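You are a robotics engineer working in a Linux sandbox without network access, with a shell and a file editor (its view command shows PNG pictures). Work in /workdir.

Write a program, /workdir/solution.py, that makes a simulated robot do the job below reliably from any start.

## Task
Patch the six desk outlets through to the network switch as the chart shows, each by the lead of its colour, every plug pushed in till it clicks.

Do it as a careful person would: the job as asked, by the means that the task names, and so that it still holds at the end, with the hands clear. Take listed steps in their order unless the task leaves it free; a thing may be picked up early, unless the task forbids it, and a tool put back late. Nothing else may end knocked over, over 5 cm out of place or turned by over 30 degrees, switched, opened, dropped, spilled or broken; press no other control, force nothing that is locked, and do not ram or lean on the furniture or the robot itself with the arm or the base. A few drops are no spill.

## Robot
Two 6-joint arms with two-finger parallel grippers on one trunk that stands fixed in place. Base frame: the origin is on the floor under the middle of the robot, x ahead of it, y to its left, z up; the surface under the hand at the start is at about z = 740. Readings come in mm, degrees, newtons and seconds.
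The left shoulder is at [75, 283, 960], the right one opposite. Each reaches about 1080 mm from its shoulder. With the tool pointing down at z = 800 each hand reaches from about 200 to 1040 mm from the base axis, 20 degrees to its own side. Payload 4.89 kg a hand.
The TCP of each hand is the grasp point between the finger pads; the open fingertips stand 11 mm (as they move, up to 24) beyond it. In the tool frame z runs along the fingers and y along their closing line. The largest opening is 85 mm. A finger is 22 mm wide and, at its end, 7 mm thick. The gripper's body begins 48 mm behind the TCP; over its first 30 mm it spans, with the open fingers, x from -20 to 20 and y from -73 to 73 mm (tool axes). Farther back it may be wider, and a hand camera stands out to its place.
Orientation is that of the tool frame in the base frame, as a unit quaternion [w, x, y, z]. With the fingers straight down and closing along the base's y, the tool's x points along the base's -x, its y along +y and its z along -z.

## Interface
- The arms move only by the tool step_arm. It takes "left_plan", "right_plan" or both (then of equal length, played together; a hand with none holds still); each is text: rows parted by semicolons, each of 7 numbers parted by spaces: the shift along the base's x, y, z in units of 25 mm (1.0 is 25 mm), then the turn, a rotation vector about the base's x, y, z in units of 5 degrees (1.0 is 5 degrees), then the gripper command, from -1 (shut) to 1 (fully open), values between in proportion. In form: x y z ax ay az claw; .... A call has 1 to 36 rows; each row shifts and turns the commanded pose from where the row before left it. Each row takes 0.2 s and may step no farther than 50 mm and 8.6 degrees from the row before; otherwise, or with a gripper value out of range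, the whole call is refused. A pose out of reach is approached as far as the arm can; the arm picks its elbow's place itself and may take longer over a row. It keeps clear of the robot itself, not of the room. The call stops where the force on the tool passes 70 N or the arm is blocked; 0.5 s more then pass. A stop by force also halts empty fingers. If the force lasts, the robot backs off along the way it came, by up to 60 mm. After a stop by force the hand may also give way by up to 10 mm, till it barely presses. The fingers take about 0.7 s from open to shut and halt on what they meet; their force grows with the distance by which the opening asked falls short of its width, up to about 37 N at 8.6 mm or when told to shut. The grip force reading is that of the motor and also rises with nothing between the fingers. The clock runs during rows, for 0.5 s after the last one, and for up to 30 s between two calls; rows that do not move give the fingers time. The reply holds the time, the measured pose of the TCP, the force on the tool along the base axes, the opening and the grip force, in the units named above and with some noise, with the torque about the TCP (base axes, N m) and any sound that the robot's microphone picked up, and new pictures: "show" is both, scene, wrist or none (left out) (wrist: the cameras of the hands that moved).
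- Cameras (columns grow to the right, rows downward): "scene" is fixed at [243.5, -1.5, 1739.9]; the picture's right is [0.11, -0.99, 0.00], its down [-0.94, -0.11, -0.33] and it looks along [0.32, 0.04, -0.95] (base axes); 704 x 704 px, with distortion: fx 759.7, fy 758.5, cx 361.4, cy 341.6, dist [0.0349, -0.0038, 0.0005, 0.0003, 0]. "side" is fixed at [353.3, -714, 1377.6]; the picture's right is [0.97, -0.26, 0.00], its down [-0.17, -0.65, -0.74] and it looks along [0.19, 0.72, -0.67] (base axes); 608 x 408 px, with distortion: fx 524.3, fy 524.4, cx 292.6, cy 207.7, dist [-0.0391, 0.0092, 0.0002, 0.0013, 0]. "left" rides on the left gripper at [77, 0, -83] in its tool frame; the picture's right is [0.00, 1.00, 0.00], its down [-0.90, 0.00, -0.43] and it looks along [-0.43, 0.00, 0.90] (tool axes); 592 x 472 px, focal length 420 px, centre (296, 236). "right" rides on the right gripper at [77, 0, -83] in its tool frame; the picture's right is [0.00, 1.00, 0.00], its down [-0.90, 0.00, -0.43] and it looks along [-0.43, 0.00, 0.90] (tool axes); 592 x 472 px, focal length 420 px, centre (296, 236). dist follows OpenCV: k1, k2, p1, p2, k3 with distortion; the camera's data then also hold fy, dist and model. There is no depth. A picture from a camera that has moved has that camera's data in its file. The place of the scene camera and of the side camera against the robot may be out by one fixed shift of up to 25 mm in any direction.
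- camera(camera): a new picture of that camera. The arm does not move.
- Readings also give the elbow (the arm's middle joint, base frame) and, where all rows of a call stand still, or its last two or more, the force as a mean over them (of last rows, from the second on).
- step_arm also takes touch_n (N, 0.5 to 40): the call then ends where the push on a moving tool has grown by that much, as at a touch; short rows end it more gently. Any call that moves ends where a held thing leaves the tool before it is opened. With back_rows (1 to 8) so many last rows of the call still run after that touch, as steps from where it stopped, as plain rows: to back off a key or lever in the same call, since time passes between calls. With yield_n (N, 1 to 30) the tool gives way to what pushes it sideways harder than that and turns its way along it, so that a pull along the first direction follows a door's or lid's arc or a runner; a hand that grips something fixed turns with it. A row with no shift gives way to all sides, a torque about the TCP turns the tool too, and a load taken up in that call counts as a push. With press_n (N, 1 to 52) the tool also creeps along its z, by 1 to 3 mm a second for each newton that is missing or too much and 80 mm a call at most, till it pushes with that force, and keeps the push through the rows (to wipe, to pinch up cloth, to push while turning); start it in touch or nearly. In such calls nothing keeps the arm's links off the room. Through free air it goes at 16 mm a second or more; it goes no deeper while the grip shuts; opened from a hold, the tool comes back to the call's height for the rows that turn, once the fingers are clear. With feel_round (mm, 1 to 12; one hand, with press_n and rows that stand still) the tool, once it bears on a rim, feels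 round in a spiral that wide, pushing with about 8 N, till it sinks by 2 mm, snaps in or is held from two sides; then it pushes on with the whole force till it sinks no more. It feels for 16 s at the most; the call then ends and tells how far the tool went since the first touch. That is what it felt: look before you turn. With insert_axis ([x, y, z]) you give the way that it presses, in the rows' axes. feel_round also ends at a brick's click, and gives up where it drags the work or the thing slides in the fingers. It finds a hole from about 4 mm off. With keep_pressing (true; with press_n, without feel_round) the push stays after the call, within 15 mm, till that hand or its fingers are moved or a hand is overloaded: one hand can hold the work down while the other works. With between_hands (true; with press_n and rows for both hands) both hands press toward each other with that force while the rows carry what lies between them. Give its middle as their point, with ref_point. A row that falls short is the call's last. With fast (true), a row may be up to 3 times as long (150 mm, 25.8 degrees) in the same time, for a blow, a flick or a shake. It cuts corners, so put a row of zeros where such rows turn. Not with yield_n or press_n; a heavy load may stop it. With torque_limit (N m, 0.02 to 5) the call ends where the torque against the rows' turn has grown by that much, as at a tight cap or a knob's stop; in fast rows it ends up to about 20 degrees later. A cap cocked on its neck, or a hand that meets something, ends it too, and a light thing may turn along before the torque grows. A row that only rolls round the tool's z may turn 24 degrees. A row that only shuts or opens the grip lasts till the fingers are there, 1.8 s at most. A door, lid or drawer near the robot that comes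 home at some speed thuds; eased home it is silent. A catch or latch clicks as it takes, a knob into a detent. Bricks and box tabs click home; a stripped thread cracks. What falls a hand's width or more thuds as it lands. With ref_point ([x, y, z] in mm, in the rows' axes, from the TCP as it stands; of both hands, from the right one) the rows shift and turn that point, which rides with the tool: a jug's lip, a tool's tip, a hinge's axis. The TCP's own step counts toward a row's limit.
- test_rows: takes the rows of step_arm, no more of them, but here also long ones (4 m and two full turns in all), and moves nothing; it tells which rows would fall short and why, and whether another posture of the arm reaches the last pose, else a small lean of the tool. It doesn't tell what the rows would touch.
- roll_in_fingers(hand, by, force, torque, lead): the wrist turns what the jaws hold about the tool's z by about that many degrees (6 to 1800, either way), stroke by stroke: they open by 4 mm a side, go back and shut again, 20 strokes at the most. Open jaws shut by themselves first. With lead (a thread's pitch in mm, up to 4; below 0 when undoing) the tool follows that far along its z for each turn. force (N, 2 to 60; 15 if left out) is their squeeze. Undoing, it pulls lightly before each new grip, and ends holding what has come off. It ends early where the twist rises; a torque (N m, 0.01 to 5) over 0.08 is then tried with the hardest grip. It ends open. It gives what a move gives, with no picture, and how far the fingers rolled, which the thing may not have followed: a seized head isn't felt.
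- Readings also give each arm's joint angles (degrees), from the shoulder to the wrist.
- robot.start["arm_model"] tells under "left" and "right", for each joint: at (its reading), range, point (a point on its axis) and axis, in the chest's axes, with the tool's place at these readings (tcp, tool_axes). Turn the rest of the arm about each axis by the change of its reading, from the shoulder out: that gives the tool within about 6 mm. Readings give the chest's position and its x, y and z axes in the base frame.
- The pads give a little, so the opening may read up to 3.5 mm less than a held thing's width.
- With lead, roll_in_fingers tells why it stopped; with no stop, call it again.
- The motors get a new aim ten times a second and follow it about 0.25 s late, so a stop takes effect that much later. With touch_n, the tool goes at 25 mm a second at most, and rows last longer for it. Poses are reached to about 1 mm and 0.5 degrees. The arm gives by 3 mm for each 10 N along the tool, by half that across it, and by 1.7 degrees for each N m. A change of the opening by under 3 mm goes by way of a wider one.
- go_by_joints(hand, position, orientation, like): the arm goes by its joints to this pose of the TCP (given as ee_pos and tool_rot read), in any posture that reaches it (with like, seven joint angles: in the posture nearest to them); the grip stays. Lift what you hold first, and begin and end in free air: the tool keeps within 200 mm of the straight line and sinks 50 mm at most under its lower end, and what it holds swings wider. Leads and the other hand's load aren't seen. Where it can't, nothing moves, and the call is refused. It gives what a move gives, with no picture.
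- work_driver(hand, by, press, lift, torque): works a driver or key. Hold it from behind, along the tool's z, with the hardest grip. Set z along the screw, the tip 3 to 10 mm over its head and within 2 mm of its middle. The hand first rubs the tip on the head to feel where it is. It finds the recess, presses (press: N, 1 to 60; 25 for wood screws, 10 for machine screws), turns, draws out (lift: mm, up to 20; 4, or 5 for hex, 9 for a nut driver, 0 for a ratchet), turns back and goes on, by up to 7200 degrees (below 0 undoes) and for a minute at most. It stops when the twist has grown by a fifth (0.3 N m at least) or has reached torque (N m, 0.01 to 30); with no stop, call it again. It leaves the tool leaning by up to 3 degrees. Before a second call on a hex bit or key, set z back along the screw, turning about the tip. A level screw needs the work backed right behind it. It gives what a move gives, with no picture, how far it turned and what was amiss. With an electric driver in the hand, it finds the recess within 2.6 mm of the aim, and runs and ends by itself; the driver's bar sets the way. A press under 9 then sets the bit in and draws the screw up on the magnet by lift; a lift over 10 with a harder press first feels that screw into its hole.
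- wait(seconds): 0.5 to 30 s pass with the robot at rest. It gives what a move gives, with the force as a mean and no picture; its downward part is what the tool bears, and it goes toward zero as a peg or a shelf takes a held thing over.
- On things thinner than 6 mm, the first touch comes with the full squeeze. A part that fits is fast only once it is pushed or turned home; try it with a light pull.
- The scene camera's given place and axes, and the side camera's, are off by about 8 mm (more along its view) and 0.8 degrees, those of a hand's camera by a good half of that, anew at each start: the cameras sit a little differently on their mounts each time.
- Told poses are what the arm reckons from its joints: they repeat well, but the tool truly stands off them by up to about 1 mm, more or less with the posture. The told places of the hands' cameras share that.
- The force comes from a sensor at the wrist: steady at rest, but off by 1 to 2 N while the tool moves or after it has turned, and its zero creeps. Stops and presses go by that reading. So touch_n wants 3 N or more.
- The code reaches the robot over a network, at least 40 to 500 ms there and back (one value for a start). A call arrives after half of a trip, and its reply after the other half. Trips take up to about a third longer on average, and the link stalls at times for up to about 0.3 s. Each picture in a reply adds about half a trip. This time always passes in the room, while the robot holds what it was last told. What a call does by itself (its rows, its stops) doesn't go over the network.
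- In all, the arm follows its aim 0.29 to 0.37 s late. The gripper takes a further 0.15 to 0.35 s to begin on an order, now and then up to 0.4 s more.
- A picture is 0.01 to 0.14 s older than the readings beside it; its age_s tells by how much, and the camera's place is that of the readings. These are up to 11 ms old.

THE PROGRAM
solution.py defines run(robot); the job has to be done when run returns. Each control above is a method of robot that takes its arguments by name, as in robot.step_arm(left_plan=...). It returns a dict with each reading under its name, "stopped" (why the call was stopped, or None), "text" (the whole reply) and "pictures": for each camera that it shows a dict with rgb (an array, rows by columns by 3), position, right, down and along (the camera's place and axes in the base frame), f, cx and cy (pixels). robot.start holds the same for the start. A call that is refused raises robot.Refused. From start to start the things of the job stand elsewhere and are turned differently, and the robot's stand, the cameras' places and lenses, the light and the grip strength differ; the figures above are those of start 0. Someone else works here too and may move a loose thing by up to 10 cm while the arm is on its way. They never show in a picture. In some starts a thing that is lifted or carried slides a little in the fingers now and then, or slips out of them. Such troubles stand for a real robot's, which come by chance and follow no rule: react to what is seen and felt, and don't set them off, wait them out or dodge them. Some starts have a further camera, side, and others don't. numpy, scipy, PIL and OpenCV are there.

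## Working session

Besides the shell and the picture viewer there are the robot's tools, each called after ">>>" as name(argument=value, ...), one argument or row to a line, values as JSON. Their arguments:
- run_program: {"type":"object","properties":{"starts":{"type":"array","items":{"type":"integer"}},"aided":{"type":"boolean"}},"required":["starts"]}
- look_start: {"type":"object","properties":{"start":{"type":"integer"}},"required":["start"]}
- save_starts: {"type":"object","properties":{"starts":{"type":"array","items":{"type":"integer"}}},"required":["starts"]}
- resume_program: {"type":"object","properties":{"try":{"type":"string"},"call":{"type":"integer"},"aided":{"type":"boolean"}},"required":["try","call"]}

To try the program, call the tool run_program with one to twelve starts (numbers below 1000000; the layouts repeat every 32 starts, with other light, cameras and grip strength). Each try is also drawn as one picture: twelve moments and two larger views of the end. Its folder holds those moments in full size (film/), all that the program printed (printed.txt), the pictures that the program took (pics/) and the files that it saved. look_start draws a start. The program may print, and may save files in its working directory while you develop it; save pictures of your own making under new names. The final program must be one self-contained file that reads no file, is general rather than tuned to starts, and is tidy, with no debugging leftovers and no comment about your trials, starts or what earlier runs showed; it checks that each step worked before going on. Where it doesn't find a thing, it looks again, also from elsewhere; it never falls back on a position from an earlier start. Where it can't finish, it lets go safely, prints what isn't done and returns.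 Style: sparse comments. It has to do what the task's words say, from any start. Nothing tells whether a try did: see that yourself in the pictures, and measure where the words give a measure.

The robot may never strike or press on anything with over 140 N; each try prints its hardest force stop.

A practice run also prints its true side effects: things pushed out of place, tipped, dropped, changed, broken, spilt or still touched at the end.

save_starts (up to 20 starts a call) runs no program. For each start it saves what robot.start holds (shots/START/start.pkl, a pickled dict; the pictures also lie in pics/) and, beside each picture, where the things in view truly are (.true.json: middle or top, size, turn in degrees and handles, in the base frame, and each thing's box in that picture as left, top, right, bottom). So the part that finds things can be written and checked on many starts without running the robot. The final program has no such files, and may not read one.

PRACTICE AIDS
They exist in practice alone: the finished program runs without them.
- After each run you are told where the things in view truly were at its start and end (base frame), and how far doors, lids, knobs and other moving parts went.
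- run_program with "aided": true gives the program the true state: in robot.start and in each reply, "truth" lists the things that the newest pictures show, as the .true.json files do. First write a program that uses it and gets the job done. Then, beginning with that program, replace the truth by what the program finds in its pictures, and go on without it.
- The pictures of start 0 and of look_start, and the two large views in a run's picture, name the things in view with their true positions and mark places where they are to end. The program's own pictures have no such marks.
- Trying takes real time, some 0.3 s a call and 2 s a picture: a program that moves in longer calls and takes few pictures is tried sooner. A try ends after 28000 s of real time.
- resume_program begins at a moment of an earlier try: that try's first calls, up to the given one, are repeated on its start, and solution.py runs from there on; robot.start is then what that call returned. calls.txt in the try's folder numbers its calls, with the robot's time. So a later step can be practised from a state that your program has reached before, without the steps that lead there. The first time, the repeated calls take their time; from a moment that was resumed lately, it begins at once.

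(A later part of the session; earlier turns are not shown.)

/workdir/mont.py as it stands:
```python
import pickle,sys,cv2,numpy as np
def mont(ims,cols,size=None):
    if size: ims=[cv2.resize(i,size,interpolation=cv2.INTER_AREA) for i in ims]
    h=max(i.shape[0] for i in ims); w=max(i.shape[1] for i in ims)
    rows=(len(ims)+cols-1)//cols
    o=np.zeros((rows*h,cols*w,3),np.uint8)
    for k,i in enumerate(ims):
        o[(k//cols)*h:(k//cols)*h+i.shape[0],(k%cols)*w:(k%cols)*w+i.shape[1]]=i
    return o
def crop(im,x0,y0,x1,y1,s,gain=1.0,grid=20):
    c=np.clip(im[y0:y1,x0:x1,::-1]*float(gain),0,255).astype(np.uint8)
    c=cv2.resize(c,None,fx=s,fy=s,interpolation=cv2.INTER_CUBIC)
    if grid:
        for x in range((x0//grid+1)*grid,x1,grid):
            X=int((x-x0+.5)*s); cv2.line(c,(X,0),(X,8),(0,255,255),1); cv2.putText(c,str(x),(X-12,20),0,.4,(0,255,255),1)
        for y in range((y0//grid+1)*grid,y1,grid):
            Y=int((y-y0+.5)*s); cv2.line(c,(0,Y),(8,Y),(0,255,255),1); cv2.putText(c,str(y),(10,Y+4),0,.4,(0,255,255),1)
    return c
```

```bash
cd /workdir; cat runs/007_start0/printed.txt | cut -c1-170
```

```text
0 0 [-5.7, -0.3, -0.3] [-4.0, -1.0, 1.0] [0.3, 0.7, -0.2] [-8.0, -0.1, 0.1] [-8.0, -1.0, -0.0] [0.0, 0.3, -0.3] []
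1 0 [-6.2, -0.4, -0.4] [-3.0, -1.0, -0.0] [0.0, 0.2, -0.3] [-7.9, 0.5, 0.1] [-11.0, -4.0, 1.0] [0.2, 0.2, 0.1] []
2 0 [-6.6, 1.9, 0.1] [-9.0, 1.0, 1.0] [0.5, 0.6, 0.3] [-7.9, 2.7, -0.1] [-10.0, -1.0, -0.0] [-0.3, 0.3, 0.2] []
3 0 [-6.9, 2.4, 0.3] [-7.0, -0.0, -0.0] [0.0, 0.3, -0.3] [-8.1, 3.0, -0.3] [-12.0, -1.0, 0.0] [0.1, 0.6, 0.3] []
-1 0 [-5.9, -0.3, -0.3] [-4.0, 1.0, 1.0] [0.2, 0.1, 0.3] [-7.8, -0.1, -0.2] [-14.0, 6.0, 0.0] [0.2, 0.1, 0.3] []
-2 0 [-6.7, -2.7, -0.3] [-7.0, -1.0, 2.0] [0.0, 0.3, 0.0] [-7.6, -3.6, 0.2] [-17.0, 2.0, 3.0] [-0.2, 0.2, -0.2] []
-3 0 [-6.9, -2.9, -0.1] [-6.0, 1.0, 1.0] [0.1, 0.2, 0.0] [-7.6, -3.9, -0.1] [-16.0, -1.0, 0.0] [-0.2, 0.2, -0.2] []
0 1 [-5.6, -0.2, 0.0] [-4.0, 2.0, -2.0] [0.2, 0.3, 0.0] [-7.5, -0.6, 1.1] [-16.0, -8.0, 1.0] [-0.2, 0.3, -0.1] []
0 2 [-7.0, -0.1, 2.8] [-8.0, -0.0, 2.0] [-0.2, 0.1, 0.0] [-7.4, 1.6, 2.1] [-15.0, -3.0, -1.0] [0.2, 0.6, 0.2] []
0 3 [-7.1, 0.4, 2.1] [-6.0, -1.0, -1.0] [0.2, 0.5, -0.1] [-7.2, 0.9, 2.9] [-14.0, 3.0, 0.0] [0.3, -0.2, 0.4] []
0 4 [-7.1, 0.2, 4.5] [-7.0, -1.0, 3.0] [-0.1, 0.2, 0.2] [-7.0, -1.2, 4.2] [-12.0, -1.0, -0.0] [-0.3, 0.6, -0.1] []
0 -1 [-5.5, -0.2, -0.1] [-4.0, -1.0, 4.0] [-0.3, 0.3, 0.1] [-5.5, -0.5, -0.0] [-7.0, -2.0, 7.0] [0.0, -0.1, -0.3] []
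0 -2 [-6.6, 0.0, -3.3] [-7.0, 0.0, 0.0] [0.3, 0.3, 0.1] [-6.4, -0.1, -3.2] [-4.0, -3.0, 3.0] [0.2, 0.2, -0.1] []
0 -3 [-6.7, -0.3, -3.2] [-8.0, -0.0, 2.0] [-0.1, 0.3, -0.3] [-6.3, 0.0, -3.0] [-5.0, -1.0, -1.0] [0.2, 0.4, -0.1] []
0 -4 [-6.7, -0.3, -4.3] [-6.0, 2.0, 2.0] [0.0, 0.1, 0.1] [-6.3, -0.2, -3.8] [-5.0, -1.0, -0.0] [0.1, 0.1, -0.0] []
-8.0 [-7.6, -0.7, 0.1] [0.0, 1.0, 1.0] [0.0, 0.0, 0.1] [-7.9, -1.0, -0.5] [0.0, -1.0, -1.0] [-0.4, -0.2, -0.1] [] None
-7.0 [-7.9, 0.4, -0.4] [-0.0, -1.0, 1.0] [0.0, 0.1, 0.1] [-7.4, 0.2, -0.2] [-1.0, -3.0, -2.0] [0.1, 0.6, -0.2] [] None
-6.0 [-6.3, -0.3, -0.3] [-2.0, -0.0, 0.0] [0.0, 0.2, 0.1] [-6.5, 0.1, -0.3] [-1.0, -2.0, -2.0] [0.1, -0.3, 0.5] [] None
-5.0 [-5.7, -0.2, -0.3] [-4.0, -1.0, -1.0] [0.0, 0.0, 0.0] [-5.7, 0.2, -0.2] [-4.0, -2.0, -4.0] [0.1, 0.2, -0.2] [] None
-4.0 [-5.2, -0.2, -0.3] [-7.0, -1.0, -0.0] [0.0, 0.1, 0.0] [-5.3, -0.1, 0.2] [-6.0, -2.0, -3.0] [0.1, 0.3, -0.2] [] None
-3.0 [-4.3, -0.3, -0.4] [-10.0, -1.0, 0.0] [0.0, 0.3, 0.0] [-4.8, -0.2, 0.3] [-9.0, -2.0, -1.0] [0.0, 0.1, 0.0] [] None
-2.0 [-3.4, -0.2, -0.2] [-14.0, -2.0, -1.0] [0.2, 0.2, -0.1] [-3.7, 0.1, 0.8] [-13.0, -1.0, -0.0] [0.1, 0.3, -0.0] [] None
-1.0 [-0.2, -0.3, -0.4] [-12.0, -2.0, -2.0] [-0.2, -0.3, -0.2] [-3.1, -0.1, 0.6] [-16.0, -1.0, 3.0] [0.0, 0.4, 0.0] ['heard: snap'] None
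0.0 [-0.1, -0.3, -0.4] [-12.0, -4.0, -4.0] [0.1, 0.2, -0.1] [-2.3, 0.1, 0.5] [-21.0, -3.0, 5.0] [-0.5, -0.2, 0.1] [] None
1.0 [0.4, -0.3, -0.4] [-13.0, -5.0, -4.0] [0.1, 0.1, 0.2] [0.6, -0.3, -0.1] [-22.0, -2.0, 5.0] [0.1, -0.1, 0.2] ['heard: snap'] None
2.0 [0.6, -0.4, -0.4] [-16.0, -5.0, -4.0] [0.1, 0.2, 0.0] [0.7, -0.2, -0.1] [-25.0, -3.0, 4.0] [0.0, 0.4, -0.3] [] None
3.0 [0.9, -0.2, -0.3] [-21.0, -4.0, -4.0] [-0.3, 0.1, -0.2] [0.8, -0.3, -0.1] [-28.0, -3.0, 4.0] [-0.1, 0.2, -0.2] [] None
4.0 [0.8, -0.2, -0.3] [-30.0, -5.0, -3.0] [-0.2, 0.5, 0.0] [1.9, -0.2, -0.1] [-32.0, -3.0, 3.0] [0.2, 0.4, 0.3] [] None
5.0 [1.4, -0.3, -0.4] [-40.0, -4.0, -1.0] [0.3, 0.7, 0.1] [1.9, -0.2, -0.2] [-36.0, -5.0, 3.0] [-0.2, 0.3, -0.2] [] None
6.0 [1.3, -0.2, -0.5] [-52.0, -4.0, 0.0] [0.2, 0.5, -0.1] [6.6, -0.3, -0.5] [-34.0, -5.0, 2.0] [0.0, 0.2, -0.3] [] None
7.0 [1.4, -0.2, -0.4] [-69.0, -3.0, 2.0] [0.2, 0.7, 0.0] [6.8, -0.3, -0.5] [-35.0, -6.0, -1.0] [-0.0, 0.2, 0.3] [] None
8.0 [1.3, -0.3, -0.6] [-8.0, 0.0, 6.0] [0.2, 0.8, 0.0] [6.7, -0.3, -0.5] [-6.0, -1.0, 5.0] [-0.1, 0.3, 0.2] [] stopped in row 1 (left hand): the force on the tool passed 
-2 [0.7, -0.3, -0.6] [7.0, -3.0, 1.0] [-0.3, -0.7, 0.0] [-6.1, 0.9, -0.7] [1.0, -2.0, -1.0] [0.3, 0.4, 0.0] ['heard: pop'] None
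-3 [-0.8, -0.6, -0.5] [13.0, -2.0, -2.0] [-0.2, -0.5, 0.0] [-3.9, -0.4, -0.4] [0.0, -1.0, -1.0] [-0.1, 0.6, 0.0] [] None
-4 [-8.4, 1.4, 0.4] [1.0, -1.0, 0.0] [0.2, 0.7, 0.0] [-4.1, -0.0, -0.0] [0.0, -1.0, -1.0] [-0.1, -0.3, -0.2] ['heard: pop'] None
```

```bash
mkdir -p /workdir/src; cd /workdir; cat > src/a_base.py <<'E'
"""Patches six desk outlets to a network switch as the chart behind them shows.

The left hand serves the switch and the right hand the outlets. Lengths are in mm, angles in degrees.
A plug's frame has its origin in the middle of the boot's front face, x toward the nose and z toward the latch;
a jack's frame is that of a plug seated in it.
"""
import cv2
import numpy as np
from scipy import ndimage, sparse
from scipy.optimize import least_squares, linear_sum_assignment
from scipy.sparse.csgraph import dijkstra
from scipy.spatial import cKDTree
from scipy.spatial.transform import Rotation

HANDS = ("left", "right")
SIDE = {"left": 1.0, "right": -1.0}
X, Y, Z = np.eye(3)
DOWN = np.diag([-1.0, 1.0, -1.0])


def unit(v):
    v = np.asarray(v, float)
    return v / max(np.linalg.norm(v), 1e-9)


def turn(vector):
    return Rotation.from_rotvec(np.radians(np.asarray(vector, float))).as_matrix()


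def turn_of(matrix):
    return np.degrees(Rotation.from_matrix(matrix).as_rotvec())


def heading(angle):
    return np.array([np.cos(np.radians(angle)), np.sin(np.radians(angle)), 0.0])


def bearing(v):
    return float(np.degrees(np.arctan2(v[1], v[0])))


def wrap(angle):
    return (angle + 180.0) % 360.0 - 180.0


class Pose:
    def __init__(self, p=(0, 0, 0), R=np.eye(3)):
        self.p, self.R = np.array(p, float), np.array(R, float)

    def __matmul__(self, other):
        return Pose(self.p + self.R @ other.p, self.R @ other.R)

    def __call__(self, points):
        return np.asarray(points, float) @ self.R.T + self.p

    def inv(self):
        return Pose(-self.R.T @ self.p, self.R.T)

    def moved(self, shift):
        return Pose(self.p + shift, self.R)


def frame(origin, x, z=Z):
    x = unit(x)
    z = unit(z - x * (x @ z))
    return Pose(origin, np.stack([x, np.cross(z, x), z], 1))


def lean_and_yaw(R):
    """Splits a tool orientation into its lean from straight down (a rotation vector) and its yaw."""
    axis = np.cross(-Z, R[:, 2])
    lean = unit(axis) * np.degrees(np.arctan2(np.linalg.norm(axis), -R[2, 2]))
    return lean, bearing(-(turn(-lean) @ R)[:, 0])


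def tool_pose(p, yaw=0.0, lean=(0, 0, 0)):
    return Pose(p, turn(lean) @ turn(yaw * Z) @ DOWN)

E
cat > src/b_arm.py <<'E'

class Arms:
    """Moves the arms and keeps track of the commanded poses, from which each call's rows go on."""

    def __init__(self, robot):
        self.robot, self.reply = robot, robot.start
        self.aim = {h: self.pose(h) for h in HANDS}
        self.gap = {h: 85.0 for h in HANDS}
        self.mount = {h: Pose() for h in HANDS}

    def pose(self, hand):
        w, x, y, z = self.reply[hand + "_tool_rot"]
        return Pose(self.reply[hand + "_ee_pos"], Rotation.from_quat([x, y, z, w]).as_matrix())

    def force(self, hand):
        return np.array(self.reply[hand + "_wrist_force"], float)

    def opening(self, hand):
        return self.reply[hand + "_opening"]

    def heard(self, sound):
        return any(line.startswith("heard") and sound in line for line in self.reply["text"].splitlines())

    def move(self, ways, gaps=None, step=40.0, swing=8.0, rest=1, look=False, **options):
        """Takes each hand through its list of poses; lean and yaw change apart, so the wrist never winds up."""
        self.gap.update(gaps or {})
        ways = {h: w if isinstance(w, list) else [w] for h, w in ways.items()}
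        ways.update({h: [self.aim[h]] for h in gaps or {} if h not in ways})
        tracks = {h: [self.aim[h]] for h in ways}
        for k in range(max(map(len, ways.values()))):
            legs = {h: (tracks[h][-1], w[min(k, len(w) - 1)]) for h, w in ways.items()}
            count = max(rows_needed(a, b, step, swing) for a, b in legs.values())
            for h, (a, b) in legs.items():
                tracks[h] += [between(a, b, (i + 1) / count) for i in range(count)]
        for track in tracks.values():
            track += [track[-1]] * rest
        total = len(next(iter(tracks.values()))) - 1
        for first in range(0, total, 36):
            last = min(first + 36, total)
            plans = {h + "_plan": self.rows(h, t[first:last + 1]) for h, t in tracks.items()}
            if look and last == total:
                plans["show"] = "wrist"
            self.reply = self.robot.step_arm(**plans, **options)
            if self.reply["stopped"]:
                self.aim.update({h: self.pose(h) for h in tracks})
                return False
            self.aim.update({h: t[last] for h, t in tracks.items()})
        return True

    def rows(self, hand, track):
        claw = np.clip(self.gap[hand] / 42.5 - 1, -1, 1)
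        rows = [[*(b.p - a.p) / 25, *turn_of(b.R @ a.R.T) / 5, claw] for a, b in zip(track, track[1:])]
        return ";".join(" ".join("%.5f" % v for v in row) for row in rows)


def between(a, b, t):
    (lean_a, yaw_a), (lean_b, yaw_b) = lean_and_yaw(a.R), lean_and_yaw(b.R)
    return tool_pose(a.p + t * (b.p - a.p), yaw_a + t * (yaw_b - yaw_a), lean_a + t * (lean_b - lean_a))


def rows_needed(a, b, step, swing):
    (lean_a, yaw_a), (lean_b, yaw_b) = lean_and_yaw(a.R), lean_and_yaw(b.R)
    angle = np.hypot(np.linalg.norm(lean_b - lean_a), yaw_b - yaw_a)
    if max(np.linalg.norm(lean_a), np.linalg.norm(lean_b)) > 20:
        angle = max(angle, 0.85 * (np.linalg.norm(lean_b - lean_a) + abs(yaw_b - yaw_a)))
    return max(1, int(np.ceil(max(np.linalg.norm(b.p - a.p) / step, angle / swing))))

E
cat src/a_base.py src/b_arm.py > solution.py; cat >> solution.py <<'E'
import pickle,time
def run(robot):
    a=Arms(robot);log=[];t0=time.time()
    def err(h): return (a.pose(h).p-a.aim[h].p).round(1).tolist(),turn_of(a.pose(h).R@a.aim[h].R.T).round(1).tolist()
    for x in (670,370):
        a.move({'left':tool_pose([x,190,1090]),'right':tool_pose([x,-230,1090])},look=True);log.append(a.reply)
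        print(err('left'),err('right'),a.reply['stopped'])
    a.move({'left':tool_pose([600,300,1000]),'right':tool_pose([650,-60,1000],0,[0,-50,0])},look=False)
    a.reply=robot.camera(camera='right');log.append(a.reply)
    print(list(a.reply))
    pickle.dump(log,open('log.pkl','wb'))
    print('real',time.time()-t0)
E
```

```text
(no output)
```

>>> run_program(
  starts=[1,5,6,13,15,16,19,20,23,25,26,31],
)

```text
start 1: the program ran to its end; ended at 9 s after 4 calls; force stops 0; side effects: none; picture: runs/008_start1/film.png
truly, at the start (base frame, mm): patch lead middle [735.0, -148.0, 743.0]; patch plug middle [740.0, 117.0, 745.0], turned 179.0 degrees; patch plug middle [731.0, -413.0, 745.0], turned -1.0 degrees; patch lead middle [594.0, -149.0, 746.0]; patch plug middle [616.0, 114.0, 746.0], turned -176.0 degrees; patch plug middle [552.0, -409.0, 745.0], turned -6.0 degrees; patch lead middle [656.0, -137.0, 744.0]; patch plug middle [647.0, 128.0, 745.0], turned -179.0 degrees; patch plug middle [673.0, -401.0, 745.0], turned 2.0 degrees; patch lead middle [625.0, -97.0, 744.0]; patch plug middle [603.0, 165.0, 745.0], turned -176.0 degrees; patch plug middle [615.0, -361.0, 745.0], turned -10.0 degrees; patch lead middle [678.0, -60.0, 745.0]; patch plug middle [705.0, 204.0, 745.0], turned 173.0 degrees; patch plug middle [657.0, -323.0, 747.0], turned 0.0 degrees; patch lead middle [613.0, -149.0, 743.0]
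truly, at the end (base frame, mm): patch lead middle [735.0, -148.0, 743.0]; patch plug middle [740.0, 117.0, 745.0], turned 179.0 degrees; patch plug middle [731.0, -413.0, 745.0], turned -1.0 degrees; patch lead middle [594.0, -149.0, 746.0]; patch plug middle [616.0, 114.0, 746.0], turned -176.0 degrees; patch plug middle [552.0, -409.0, 745.0], turned -6.0 degrees; patch lead middle [656.0, -137.0, 744.0]; patch plug middle [647.0, 128.0, 745.0], turned -179.0 degrees; patch plug middle [673.0, -401.0, 745.0], turned 2.0 degrees; patch lead middle [625.0, -97.0, 744.0]; patch plug middle [603.0, 165.0, 745.0], turned -176.0 degrees; patch plug middle [615.0, -361.0, 745.0], turned -10.0 degrees; patch lead middle [678.0, -60.0, 745.0]; patch plug middle [705.0, 204.0, 745.0], turned 173.0 degrees; patch plug middle [657.0, -323.0, 747.0], turned 0.0 degrees; patch lead middle [613.0, -149.0, 743.0]
([0.0, 0.5, -0.9], [0.0, 0.1, 0.0]) ([-0.3, -0.1, -0.4], [0.0, 0.0, 0.0]) None
([0.0, 0.2, -0.2], [0.0, 0.0, 0.0]) ([-0.3, -0.3, -0.3], [0.1, 0.0, 0.0]) None
['stopped', 'text', 'taken', 'pictures']
real 9.684338092803955

start 5: the program ran to its end; ended at 9 s after 4 calls; force stops 0; side effects: none; picture: runs/008_start5/film.png
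truly, at the start (base frame, mm): patch lead middle [724.0, -74.0, 744.0]; patch plug middle [758.0, 189.0, 745.0], turned 173.0 degrees; patch plug middle [674.0, -333.0, 746.0], turned -21.0 degrees; patch lead middle [521.0, -148.0, 743.0]; patch plug middle [523.0, 117.0, 745.0], turned 180.0 degrees; patch plug middle [520.0, -413.0, 745.0], turned 0.0 degrees; patch lead middle [792.0, -72.0, 743.0]; patch plug middle [823.0, 189.0, 745.0], turned -180.0 degrees; patch plug middle [739.0, -330.0, 745.0], turned -9.0 degrees; patch lead middle [775.0, -199.0, 744.0]; patch plug middle [775.0, 66.0, 745.0], turned 178.0 degrees; patch plug middle [782.0, -464.0, 745.0], turned 0.0 degrees; patch lead middle [702.0, -172.0, 743.0]; patch plug middle [711.0, 93.0, 745.0], turned 178.0 degrees; patch plug middle [693.0, -436.0, 745.0], turned -4.0 degrees; patch lead middle [624.0, -199.0, 743.0]
truly, at the end (base frame, mm): patch lead middle [724.0, -74.0, 744.0]; patch plug middle [758.0, 189.0, 745.0], turned 173.0 degrees; patch plug middle [674.0, -333.0, 746.0], turned -21.0 degrees; patch lead middle [521.0, -148.0, 743.0]; patch plug middle [523.0, 117.0, 745.0], turned 180.0 degrees; patch plug middle [520.0, -413.0, 745.0], turned 0.0 degrees; patch lead middle [792.0, -72.0, 743.0]; patch plug middle [823.0, 189.0, 745.0], turned -180.0 degrees; patch plug middle [739.0, -330.0, 745.0], turned -9.0 degrees; patch lead middle [775.0, -199.0, 744.0]; patch plug middle [775.0, 66.0, 745.0], turned 178.0 degrees; patch plug middle [782.0, -464.0, 745.0], turned 0.0 degrees; patch lead middle [702.0, -172.0, 743.0]; patch plug middle [711.0, 93.0, 745.0], turned 178.0 degrees; patch plug middle [693.0, -436.0, 745.0], turned -4.0 degrees; patch lead middle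 [624.0, -199.0, 743.0]
([-0.3, 0.5, -0.5], [0.0, 0.1, 0.0]) ([0.3, 0.2, 0.2], [0.0, 0.0, 0.0]) None
([-0.2, -0.4, -0.1], [0.0, 0.0, 0.0]) ([-0.2, 0.1, 0.0], [0.0, -0.1, 0.0]) None
['stopped', 'text', 'taken', 'pictures']
real 9.35779881477356

start 6: the program ran to its end; ended at 8 s after 4 calls; force stops 0; side effects: none; picture: runs/008_start6/film.png
truly, at the start (base frame, mm): patch lead middle [605.0, 32.0, 743.0]; patch plug middle [628.0, 296.0, 745.0], turned 175.0 degrees; patch plug middle [582.0, -232.0, 745.0], turned -5.0 degrees; patch lead middle [423.0, -79.0, 743.0]; patch plug middle [440.0, 186.0, 745.0], turned 176.0 degrees; patch plug middle [407.0, -343.0, 745.0], turned -4.0 degrees; patch lead middle [670.0, 32.0, 744.0]; patch plug middle [688.0, 295.0, 745.0], turned -177.0 degrees; patch plug middle [641.0, -230.0, 745.0], turned -3.0 degrees; patch lead middle [555.0, -21.0, 743.0]; patch plug middle [553.0, 244.0, 745.0], turned -180.0 degrees; patch plug middle [558.0, -286.0, 745.0], turned 0.0 degrees; patch lead middle [665.0, -42.0, 743.0]; patch plug middle [654.0, 222.0, 745.0], turned -175.0 degrees; patch plug middle [652.0, -307.0, 745.0], turned -6.0 degrees; patch lead middle [511.0, -42.0, 743.0]
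truly, at the end (base frame, mm): patch lead middle [605.0, 32.0, 743.0]; patch plug middle [628.0, 296.0, 745.0], turned 175.0 degrees; patch plug middle [582.0, -232.0, 745.0], turned -5.0 degrees; patch lead middle [423.0, -79.0, 743.0]; patch plug middle [440.0, 186.0, 745.0], turned 176.0 degrees; patch plug middle [407.0, -343.0, 745.0], turned -4.0 degrees; patch lead middle [670.0, 32.0, 744.0]; patch plug middle [688.0, 295.0, 745.0], turned -177.0 degrees; patch plug middle [641.0, -230.0, 745.0], turned -3.0 degrees; patch lead middle [555.0, -21.0, 743.0]; patch plug middle [553.0, 244.0, 745.0], turned -180.0 degrees; patch plug middle [558.0, -286.0, 745.0], turned 0.0 degrees; patch lead middle [665.0, -42.0, 743.0]; patch plug middle [654.0, 222.0, 745.0], turned -175.0 degrees; patch plug middle [652.0, -307.0, 745.0], turned -6.0 degrees; patch lead middle [511.0, -42.0, 743.0]
([0.4, 0.7, -0.2], [0.0, 0.1, 0.0]) ([-0.3, -0.1, 0.1], [0.0, 0.0, 0.0]) None
([0.2, 0.0, -0.4], [0.0, 0.0, 0.0]) ([-0.1, 0.5, 0.2], [0.0, 0.0, 0.0]) None
['stopped', 'text', 'taken', 'pictures']
real 9.437604188919067

start 13: the program ran to its end; ended at 7 s after 4 calls; force stops 0; side effects: none; picture: runs/008_start13/film.png
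truly, at the start (base frame, mm): patch lead middle [720.0, 67.0, 743.0]; patch plug middle [713.0, 332.0, 745.0], turned -178.0 degrees; patch plug middle [729.0, -198.0, 745.0], turned 3.0 degrees; patch lead middle [583.0, 72.0, 743.0]; patch plug middle [623.0, 334.0, 745.0], turned 172.0 degrees; patch plug middle [546.0, -190.0, 750.0], turned -8.0 degrees; patch lead middle [684.0, -39.0, 744.0]; patch plug middle [703.0, 224.0, 746.0], turned -179.0 degrees; patch plug middle [650.0, -301.0, 745.0], turned -6.0 degrees; patch lead middle [615.0, 21.0, 743.0]; patch plug middle [615.0, 285.0, 751.0], turned -180.0 degrees; patch plug middle [612.0, -245.0, 745.0], turned -1.0 degrees; patch lead middle [701.0, -4.0, 744.0]; patch plug middle [671.0, 259.0, 745.0], turned -174.0 degrees; patch plug middle [713.0, -268.0, 745.0], turned 0.0 degrees; patch lead middle [506.0, -37.0, 743.0]
truly, at the end (base frame, mm): patch lead middle [720.0, 67.0, 743.0]; patch plug middle [713.0, 332.0, 745.0], turned -178.0 degrees; patch plug middle [729.0, -198.0, 745.0], turned 3.0 degrees; patch lead middle [583.0, 72.0, 743.0]; patch plug middle [623.0, 334.0, 745.0], turned 172.0 degrees; patch plug middle [546.0, -190.0, 750.0], turned -8.0 degrees; patch lead middle [684.0, -39.0, 744.0]; patch plug middle [703.0, 224.0, 746.0], turned -179.0 degrees; patch plug middle [650.0, -301.0, 745.0], turned -6.0 degrees; patch lead middle [615.0, 21.0, 743.0]; patch plug middle [615.0, 285.0, 751.0], turned -180.0 degrees; patch plug middle [612.0, -245.0, 745.0], turned -1.0 degrees; patch lead middle [701.0, -4.0, 744.0]; patch plug middle [671.0, 259.0, 745.0], turned -174.0 degrees; patch plug middle [713.0, -268.0, 745.0], turned 0.0 degrees; patch lead middle [506.0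, -37.0, 743.0]
([-0.4, 0.1, -0.2], [0.0, 0.0, 0.0]) ([-0.1, 0.3, -0.4], [0.0, 0.0, 0.0]) None
([-0.2, -0.6, 0.0], [0.0, -0.1, 0.0]) ([-0.5, 0.3, -0.7], [0.0, 0.0, 0.0]) None
['stopped', 'text', 'taken', 'pictures']
real 9.468979120254517

start 15: the program ran to its end; ended at 9 s after 4 calls; force stops 0; side effects: none; picture: runs/008_start15/film.png
truly, at the start (base frame, mm): patch lead middle [670.0, 29.0, 746.0]; patch plug middle [692.0, 294.0, 747.0], turned 53.0 degrees; patch plug middle [651.0, -236.0, 747.0], turned -97.0 degrees; patch lead middle [402.0, 4.0, 743.0]; patch plug middle [447.0, 266.0, 745.0], turned 170.0 degrees; patch plug middle [358.0, -257.0, 745.0], turned -10.0 degrees; patch lead middle [667.0, 75.0, 745.0]; patch plug middle [645.0, 337.0, 745.0], turned -173.0 degrees; patch plug middle [666.0, -189.0, 745.0], turned -3.0 degrees; patch lead middle [673.0, 131.0, 745.0]; patch plug middle [658.0, 394.0, 745.0], turned -177.0 degrees; patch plug middle [699.0, -132.0, 745.0], turned 8.0 degrees; patch lead middle [603.0, 87.0, 743.0]; patch plug middle [580.0, 352.0, 745.0], turned -175.0 degrees; patch plug middle [625.0, -176.0, 745.0], turned 5.0 degrees; patch lead middle [479.0, 100.0, 743.0]
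truly, at the end (base frame, mm): patch lead middle [670.0, 29.0, 746.0]; patch plug middle [692.0, 294.0, 747.0], turned 53.0 degrees; patch plug middle [651.0, -236.0, 747.0], turned -97.0 degrees; patch lead middle [402.0, 4.0, 743.0]; patch plug middle [447.0, 266.0, 745.0], turned 170.0 degrees; patch plug middle [358.0, -257.0, 745.0], turned -10.0 degrees; patch lead middle [667.0, 75.0, 745.0]; patch plug middle [645.0, 337.0, 745.0], turned -173.0 degrees; patch plug middle [666.0, -189.0, 745.0], turned -3.0 degrees; patch lead middle [673.0, 131.0, 745.0]; patch plug middle [658.0, 394.0, 745.0], turned -177.0 degrees; patch plug middle [699.0, -132.0, 745.0], turned 8.0 degrees; patch lead middle [603.0, 87.0, 743.0]; patch plug middle [580.0, 352.0, 745.0], turned -175.0 degrees; patch plug middle [625.0, -176.0, 745.0], turned 5.0 degrees; patch lead middle [479.0, 100.0, 743.0]
([-0.5, -0.1, 0.3], [0.0, 0.1, 0.0]) ([-0.1, -0.3, 0.1], [0.0, 0.0, 0.1]) None
([-0.1, -0.1, 0.0], [0.0, 0.0, 0.0]) ([-0.4, -0.4, 0.1], [0.0, 0.0, 0.1]) None
['stopped', 'text', 'taken', 'pictures']
real 9.106667518615723

start 16: the program ran to its end; ended at 8 s after 4 calls; force stops 0; side effects: none; picture: runs/008_start16/film.png
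truly, at the start (base frame, mm): patch lead middle [637.0, -197.0, 743.0]; patch plug middle [619.0, 68.0, 745.0], turned -176.0 degrees; patch plug middle [655.0, -461.0, 745.0], turned 4.0 degrees; patch lead middle [467.0, -144.0, 743.0]; patch plug middle [478.0, 121.0, 745.0], turned 178.0 degrees; patch plug middle [457.0, -409.0, 745.0], turned -2.0 degrees; patch lead middle [709.0, -126.0, 743.0]; patch plug middle [704.0, 139.0, 745.0], turned -179.0 degrees; patch plug middle [714.0, -391.0, 745.0], turned 1.0 degrees; patch lead middle [599.0, -140.0, 743.0]; patch plug middle [598.0, 125.0, 745.0], turned -180.0 degrees; patch plug middle [600.0, -405.0, 745.0], turned 0.0 degrees; patch lead middle [652.0, -118.0, 743.0]; patch plug middle [636.0, 146.0, 745.0], turned -177.0 degrees; patch plug middle [666.0, -383.0, 745.0], turned 3.0 degrees; patch lead middle [549.0, -189.0, 743.0]
truly, at the end (base frame, mm): patch lead middle [637.0, -197.0, 743.0]; patch plug middle [619.0, 68.0, 745.0], turned -176.0 degrees; patch plug middle [655.0, -461.0, 745.0], turned 4.0 degrees; patch lead middle [467.0, -144.0, 743.0]; patch plug middle [478.0, 121.0, 745.0], turned 178.0 degrees; patch plug middle [457.0, -409.0, 745.0], turned -2.0 degrees; patch lead middle [709.0, -126.0, 743.0]; patch plug middle [704.0, 139.0, 745.0], turned -179.0 degrees; patch plug middle [714.0, -391.0, 745.0], turned 1.0 degrees; patch lead middle [599.0, -140.0, 743.0]; patch plug middle [598.0, 125.0, 745.0], turned -180.0 degrees; patch plug middle [600.0, -405.0, 745.0], turned 0.0 degrees; patch lead middle [652.0, -118.0, 743.0]; patch plug middle [636.0, 146.0, 745.0], turned -177.0 degrees; patch plug middle [666.0, -383.0, 745.0], turned 3.0 degrees; patch lead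 middle [549.0, -189.0, 743.0]
([-0.1, 0.0, 0.0], [-0.1, 0.0, 0.0]) ([-0.4, 0.1, 0.0], [0.0, 0.0, 0.1]) None
([-0.5, 0.0, -0.5], [-0.1, -0.1, 0.0]) ([0.1, 0.3, -0.4], [0.0, -0.1, 0.0]) None
['stopped', 'text', 'taken', 'pictures']
real 9.040491819381714

start 19: the program ran to its end; ended at 9 s after 4 calls; force stops 0; side effects: none; picture: runs/008_start19/film.png
truly, at the start (base frame, mm): patch lead middle [594.0, -40.0, 743.0]; patch plug middle [618.0, 225.0, 745.0], turned 176.0 degrees; patch plug middle [561.0, -303.0, 745.0], turned -7.0 degrees; patch lead middle [545.0, 94.0, 743.0]; patch plug middle [544.0, 359.0, 745.0], turned -180.0 degrees; patch plug middle [547.0, -171.0, 745.0], turned 0.0 degrees; patch lead middle [685.0, -28.0, 743.0]; patch plug middle [726.0, 234.0, 745.0], turned 172.0 degrees; patch plug middle [643.0, -290.0, 745.0], turned -10.0 degrees; patch lead middle [587.0, 32.0, 745.0]; patch plug middle [581.0, 296.0, 745.0], turned 0.0 degrees; patch plug middle [596.0, -233.0, 745.0], turned -180.0 degrees; patch lead middle [726.0, 87.0, 743.0]; patch plug middle [743.0, 352.0, 745.0], turned 176.0 degrees; patch plug middle [709.0, -177.0, 745.0], turned -4.0 degrees; patch lead middle [639.0, 86.0, 743.0]
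truly, at the end (base frame, mm): patch lead middle [594.0, -40.0, 743.0]; patch plug middle [618.0, 225.0, 745.0], turned 176.0 degrees; patch plug middle [561.0, -303.0, 745.0], turned -7.0 degrees; patch lead middle [545.0, 94.0, 743.0]; patch plug middle [544.0, 359.0, 745.0], turned -180.0 degrees; patch plug middle [547.0, -171.0, 745.0], turned 0.0 degrees; patch lead middle [685.0, -28.0, 743.0]; patch plug middle [726.0, 234.0, 745.0], turned 172.0 degrees; patch plug middle [643.0, -290.0, 745.0], turned -10.0 degrees; patch lead middle [587.0, 32.0, 745.0]; patch plug middle [581.0, 296.0, 745.0], turned 0.0 degrees; patch plug middle [596.0, -233.0, 745.0], turned -180.0 degrees; patch lead middle [726.0, 87.0, 743.0]; patch plug middle [743.0, 352.0, 745.0], turned 176.0 degrees; patch plug middle [709.0, -177.0, 745.0], turned -4.0 degrees; patch lead middle [639.0, 86.0, 743.0]
([-0.2, 0.0, 0.3], [0.0, 0.0, 0.0]) ([0.6, 0.2, 0.2], [0.0, 0.0, 0.0]) None
([-0.2, 0.0, 0.2], [0.0, -0.1, 0.0]) ([0.4, 0.2, -0.4], [0.0, 0.0, 0.0]) None
['stopped', 'text', 'taken', 'pictures']
real 10.315634489059448

start 20: the program ran to its end; ended at 8 s after 4 calls; force stops 0; side effects: none; picture: runs/008_start20/film.png
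truly, at the start (base frame, mm): patch lead middle [644.0, 74.0, 743.0]; patch plug middle [643.0, 339.0, 745.0], turned -180.0 degrees; patch plug middle [646.0, -191.0, 745.0], turned 1.0 degrees; patch lead middle [555.0, 70.0, 743.0]; patch plug middle [596.0, 332.0, 745.0], turned 171.0 degrees; patch plug middle [516.0, -192.0, 745.0], turned -9.0 degrees; patch lead middle [692.0, -25.0, 744.0]; patch plug middle [743.0, 233.0, 746.0], turned 163.0 degrees; patch plug middle [694.0, -288.0, 745.0], turned 5.0 degrees; patch lead middle [613.0, -47.0, 743.0]; patch plug middle [584.0, 216.0, 745.0], turned -174.0 degrees; patch plug middle [641.0, -311.0, 745.0], turned 6.0 degrees; patch lead middle [718.0, 26.0, 743.0]; patch plug middle [720.0, 292.0, 745.0], turned 179.0 degrees; patch plug middle [715.0, -238.0, 745.0], turned -1.0 degrees; patch lead middle [503.0, -18.0, 743.0]
truly, at the end (base frame, mm): patch lead middle [644.0, 74.0, 743.0]; patch plug middle [643.0, 339.0, 745.0], turned -180.0 degrees; patch plug middle [646.0, -191.0, 745.0], turned 1.0 degrees; patch lead middle [555.0, 70.0, 743.0]; patch plug middle [596.0, 332.0, 745.0], turned 171.0 degrees; patch plug middle [516.0, -192.0, 745.0], turned -9.0 degrees; patch lead middle [692.0, -25.0, 744.0]; patch plug middle [743.0, 233.0, 746.0], turned 163.0 degrees; patch plug middle [694.0, -288.0, 745.0], turned 5.0 degrees; patch lead middle [613.0, -47.0, 743.0]; patch plug middle [584.0, 216.0, 745.0], turned -174.0 degrees; patch plug middle [641.0, -311.0, 745.0], turned 6.0 degrees; patch lead middle [718.0, 26.0, 743.0]; patch plug middle [720.0, 292.0, 745.0], turned 179.0 degrees; patch plug middle [715.0, -238.0, 745.0], turned -1.0 degrees; patch lead middle [503.0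, -18.0, 743.0]
([0.3, -0.8, 0.0], [0.0, 0.1, 0.0]) ([0.0, -0.1, 0.2], [0.0, 0.1, 0.0]) None
([0.0, 0.1, 0.1], [0.0, 0.0, 0.0]) ([-0.1, 0.1, 0.0], [0.0, 0.0, 0.0]) None
['stopped', 'text', 'taken', 'pictures']
real 9.802218437194824

start 23: the program ran to its end; ended at 8 s after 4 calls; force stops 0; side effects: none; picture: runs/008_start23/film.png
truly, at the start (base frame, mm): patch lead middle [783.0, -138.0, 745.0]; patch plug middle [895.0, -135.0, 748.0], turned 5.0 degrees; patch plug middle [717.0, -358.0, 747.0], turned -7.0 degrees; patch lead middle [552.0, 20.0, 743.0]; patch plug middle [551.0, 285.0, 745.0], turned -180.0 degrees; patch plug middle [553.0, -245.0, 745.0], turned 0.0 degrees; patch lead middle [768.0, -3.0, 743.0]; patch plug middle [777.0, 261.0, 745.0], turned 179.0 degrees; patch plug middle [760.0, -268.0, 745.0], turned -2.0 degrees; patch lead middle [658.0, -23.0, 743.0]; patch plug middle [670.0, 241.0, 745.0], turned 177.0 degrees; patch plug middle [646.0, -288.0, 745.0], turned -3.0 degrees; patch lead middle [714.0, 27.0, 743.0]; patch plug middle [718.0, 292.0, 745.0], turned -179.0 degrees; patch plug middle [678.0, -234.0, 745.0], turned -14.0 degrees; patch lead middle [521.0, -98.0, 743.0]
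truly, at the end (base frame, mm): patch lead middle [783.0, -138.0, 745.0]; patch plug middle [895.0, -135.0, 748.0], turned 5.0 degrees; patch plug middle [717.0, -358.0, 747.0], turned -7.0 degrees; patch lead middle [552.0, 20.0, 743.0]; patch plug middle [551.0, 285.0, 745.0], turned -180.0 degrees; patch plug middle [553.0, -245.0, 745.0], turned 0.0 degrees; patch lead middle [768.0, -3.0, 743.0]; patch plug middle [777.0, 261.0, 745.0], turned 179.0 degrees; patch plug middle [760.0, -268.0, 745.0], turned -2.0 degrees; patch lead middle [658.0, -23.0, 743.0]; patch plug middle [670.0, 241.0, 745.0], turned 177.0 degrees; patch plug middle [646.0, -288.0, 745.0], turned -3.0 degrees; patch lead middle [714.0, 27.0, 743.0]; patch plug middle [718.0, 292.0, 745.0], turned -179.0 degrees; patch plug middle [678.0, -234.0, 745.0], turned -14.0 degrees; patch lead middle [521.0, -98.0, 743.0]
([0.0, 0.9, -0.2], [0.0, 0.1, 0.0]) ([-0.6, -0.4, -0.4], [0.0, 0.0, 0.0]) None
([0.1, 0.2, -0.6], [0.0, -0.1, 0.0]) ([-0.1, 0.2, -0.6], [0.0, 0.0, 0.0]) None
['stopped', 'text', 'taken', 'pictures']
real 10.664016723632812

start 25: the program ran to its end; ended at 9 s after 4 calls; force stops 0; side effects: none; picture: runs/008_start25/film.png
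truly, at the start (base frame, mm): patch lead middle [680.0, -132.0, 761.0]; patch plug middle [775.0, -249.0, 780.0], turned -168.0 degrees; patch plug middle [588.0, -275.0, 747.0], turned -35.0 degrees; patch lead middle [479.0, -26.0, 743.0]; patch plug middle [458.0, 238.0, 745.0], turned -175.0 degrees; patch plug middle [501.0, -290.0, 745.0], turned 5.0 degrees; patch lead middle [744.0, -21.0, 743.0]; patch plug middle [738.0, 244.0, 745.0], turned -179.0 degrees; patch plug middle [750.0, -286.0, 745.0], turned 1.0 degrees; patch lead middle [609.0, 8.0, 743.0]; patch plug middle [603.0, 273.0, 745.0], turned -176.0 degrees; patch plug middle [609.0, -257.0, 745.0], turned 0.0 degrees; patch lead middle [685.0, 6.0, 743.0]; patch plug middle [671.0, 271.0, 745.0], turned -177.0 degrees; patch plug middle [697.0, -259.0, 745.0], turned 3.0 degrees; patch lead middle [536.0, 30.0, 743.0]
truly, at the end (base frame, mm): patch lead middle [680.0, -132.0, 761.0]; patch plug middle [775.0, -249.0, 780.0], turned -168.0 degrees; patch plug middle [588.0, -275.0, 747.0], turned -35.0 degrees; patch lead middle [479.0, -26.0, 743.0]; patch plug middle [458.0, 238.0, 745.0], turned -175.0 degrees; patch plug middle [501.0, -290.0, 745.0], turned 5.0 degrees; patch lead middle [744.0, -21.0, 743.0]; patch plug middle [738.0, 244.0, 745.0], turned -179.0 degrees; patch plug middle [750.0, -286.0, 745.0], turned 1.0 degrees; patch lead middle [609.0, 8.0, 743.0]; patch plug middle [603.0, 273.0, 745.0], turned -176.0 degrees; patch plug middle [609.0, -257.0, 745.0], turned 0.0 degrees; patch lead middle [685.0, 6.0, 743.0]; patch plug middle [671.0, 271.0, 745.0], turned -177.0 degrees; patch plug middle [697.0, -259.0, 745.0], turned 3.0 degrees; patch lead middle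 [536.0, 30.0, 743.0]
([-0.1, 0.1, -0.3], [0.1, 0.1, -0.1]) ([0.5, -0.1, -0.2], [0.0, 0.0, 0.0]) None
([-0.4, 0.6, -0.3], [0.0, 0.0, 0.0]) ([-0.6, -0.2, -0.4], [0.0, 0.0, 0.0]) None
['stopped', 'text', 'taken', 'pictures']
real 9.465754508972168

start 26: the program ran to its end; ended at 9 s after 4 calls; force stops 0; side effects: none; picture: runs/008_start26/film.png
truly, at the start (base frame, mm): patch lead middle [582.0, -140.0, 743.0]; patch plug middle [622.0, 122.0, 745.0], turned 171.0 degrees; patch plug middle [539.0, -400.0, 745.0], turned -3.0 degrees; patch lead middle [520.0, -111.0, 743.0]; patch plug middle [534.0, 153.0, 745.0], turned 176.0 degrees; patch plug middle [503.0, -375.0, 745.0], turned -3.0 degrees; patch lead middle [736.0, -106.0, 744.0]; patch plug middle [719.0, 156.0, 745.0], turned -167.0 degrees; patch plug middle [727.0, -370.0, 745.0], turned -1.0 degrees; patch lead middle [614.0, -81.0, 745.0]; patch plug middle [596.0, 181.0, 746.0], turned -173.0 degrees; patch plug middle [611.0, -345.0, 745.0], turned 2.0 degrees; patch lead middle [751.0, -17.0, 747.0]; patch plug middle [758.0, 247.0, 745.0], turned -177.0 degrees; patch plug middle [760.0, -277.0, 777.0], turned 10.0 degrees; patch lead middle [560.0, -144.0, 746.0]
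truly, at the end (base frame, mm): patch lead middle [582.0, -140.0, 743.0]; patch plug middle [622.0, 122.0, 745.0], turned 171.0 degrees; patch plug middle [539.0, -400.0, 745.0], turned -3.0 degrees; patch lead middle [520.0, -111.0, 743.0]; patch plug middle [534.0, 153.0, 745.0], turned 176.0 degrees; patch plug middle [503.0, -375.0, 745.0], turned -3.0 degrees; patch lead middle [736.0, -106.0, 744.0]; patch plug middle [719.0, 156.0, 745.0], turned -167.0 degrees; patch plug middle [727.0, -370.0, 745.0], turned -1.0 degrees; patch lead middle [614.0, -81.0, 745.0]; patch plug middle [596.0, 181.0, 746.0], turned -173.0 degrees; patch plug middle [611.0, -345.0, 745.0], turned 2.0 degrees; patch lead middle [751.0, -17.0, 747.0]; patch plug middle [758.0, 247.0, 745.0], turned -177.0 degrees; patch plug middle [760.0, -277.0, 777.0], turned 10.0 degrees; patch lead middle [560.0, -144.0, 746.0]
([0.3, 0.4, -0.5], [0.0, 0.1, 0.0]) ([-0.5, 0.4, -0.1], [-0.1, 0.0, 0.0]) None
([0.0, 0.1, -0.6], [0.0, 0.0, 0.0]) ([-0.5, 0.3, -0.4], [0.0, -0.1, 0.0]) None
['stopped', 'text', 'taken', 'pictures']
real 10.978556632995605

start 31: the program ran to its end; ended at 7 s after 4 calls; force stops 0; side effects: none; picture: runs/008_start31/film.png
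truly, at the start (base frame, mm): patch lead middle [588.0, -103.0, 743.0]; patch plug middle [545.0, 158.0, 745.0], turned -170.0 degrees; patch plug middle [634.0, -362.0, 745.0], turned 13.0 degrees; patch lead middle [522.0, -36.0, 744.0]; patch plug middle [480.0, 226.0, 745.0], turned -171.0 degrees; patch plug middle [607.0, -281.0, 750.0], turned 34.0 degrees; patch lead middle [761.0, -59.0, 744.0]; patch plug middle [746.0, 205.0, 745.0], turned -177.0 degrees; patch plug middle [769.0, -324.0, 745.0], turned 0.0 degrees; patch lead middle [598.0, -97.0, 744.0]; patch plug middle [642.0, 164.0, 745.0], turned 172.0 degrees; patch plug middle [558.0, -359.0, 745.0], turned -6.0 degrees; patch lead middle [753.0, -1.0, 743.0]; patch plug middle [800.0, 259.0, 745.0], turned 173.0 degrees; patch plug middle [711.0, -262.0, 745.0], turned -9.0 degrees; patch lead middle [623.0, -4.0, 744.0]
truly, at the end (base frame, mm): patch lead middle [588.0, -103.0, 743.0]; patch plug middle [545.0, 158.0, 745.0], turned -170.0 degrees; patch plug middle [634.0, -362.0, 745.0], turned 13.0 degrees; patch lead middle [522.0, -36.0, 744.0]; patch plug middle [480.0, 226.0, 745.0], turned -171.0 degrees; patch plug middle [607.0, -281.0, 750.0], turned 34.0 degrees; patch lead middle [761.0, -59.0, 744.0]; patch plug middle [746.0, 205.0, 745.0], turned -177.0 degrees; patch plug middle [769.0, -324.0, 745.0], turned 0.0 degrees; patch lead middle [598.0, -97.0, 744.0]; patch plug middle [642.0, 164.0, 745.0], turned 172.0 degrees; patch plug middle [558.0, -359.0, 745.0], turned -6.0 degrees; patch lead middle [753.0, -1.0, 743.0]; patch plug middle [800.0, 259.0, 745.0], turned 173.0 degrees; patch plug middle [711.0, -262.0, 745.0], turned -9.0 degrees; patch lead middle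 [623.0, -4.0, 744.0]
([0.2, 0.2, -0.4], [0.0, 0.1, -0.2]) ([-0.5, -0.7, -0.1], [-0.1, 0.0, 0.0]) None
([-0.3, 0.3, -0.3], [-0.1, -0.1, -0.2]) ([-0.6, -0.5, -0.1], [0.0, -0.1, 0.0]) None
['stopped', 'text', 'taken', 'pictures']
real 8.267378807067871
```

```bash
cd /workdir; ls runs; cat runs/*start5/printed.txt | cut -c1-400
```

```text
003_start25
004_start0
005_start0
006_start0
007_start0
008_start1
008_start13
008_start15
008_start16
008_start19
008_start20
008_start23
008_start25
008_start26
008_start31
008_start5
008_start6
([-0.3, 0.5, -0.5], [0.0, 0.1, 0.0]) ([0.3, 0.2, 0.2], [0.0, 0.0, 0.0]) None
([-0.2, -0.4, -0.1], [0.0, 0.0, 0.0]) ([-0.2, 0.1, 0.0], [0.0, -0.1, 0.0]) None
['stopped', 'text', 'taken', 'pictures']
real 9.35779881477356
```

```bash
cd /workdir; python3 -c "
from mont import *
ims=[]
for s in (5,23,25):
    L=pickle.load(open(f'runs/008_start{s}/log.pkl','rb'))
    for k,h in ((0,'left'),(0,'right'),(1,'right'),(2,'right')):
        if k==1 and s!=5: h='left'
        ims.append(cv2.resize(L[k]['pictures'][h]['rgb'][::-1,::-1,::-1],None,fx=.8,fy=.8,interpolation=cv2.INTER_AREA))
cv2.imwrite('tmp/a.png',mont(ims,4))
"
```

```text
(no output)
```

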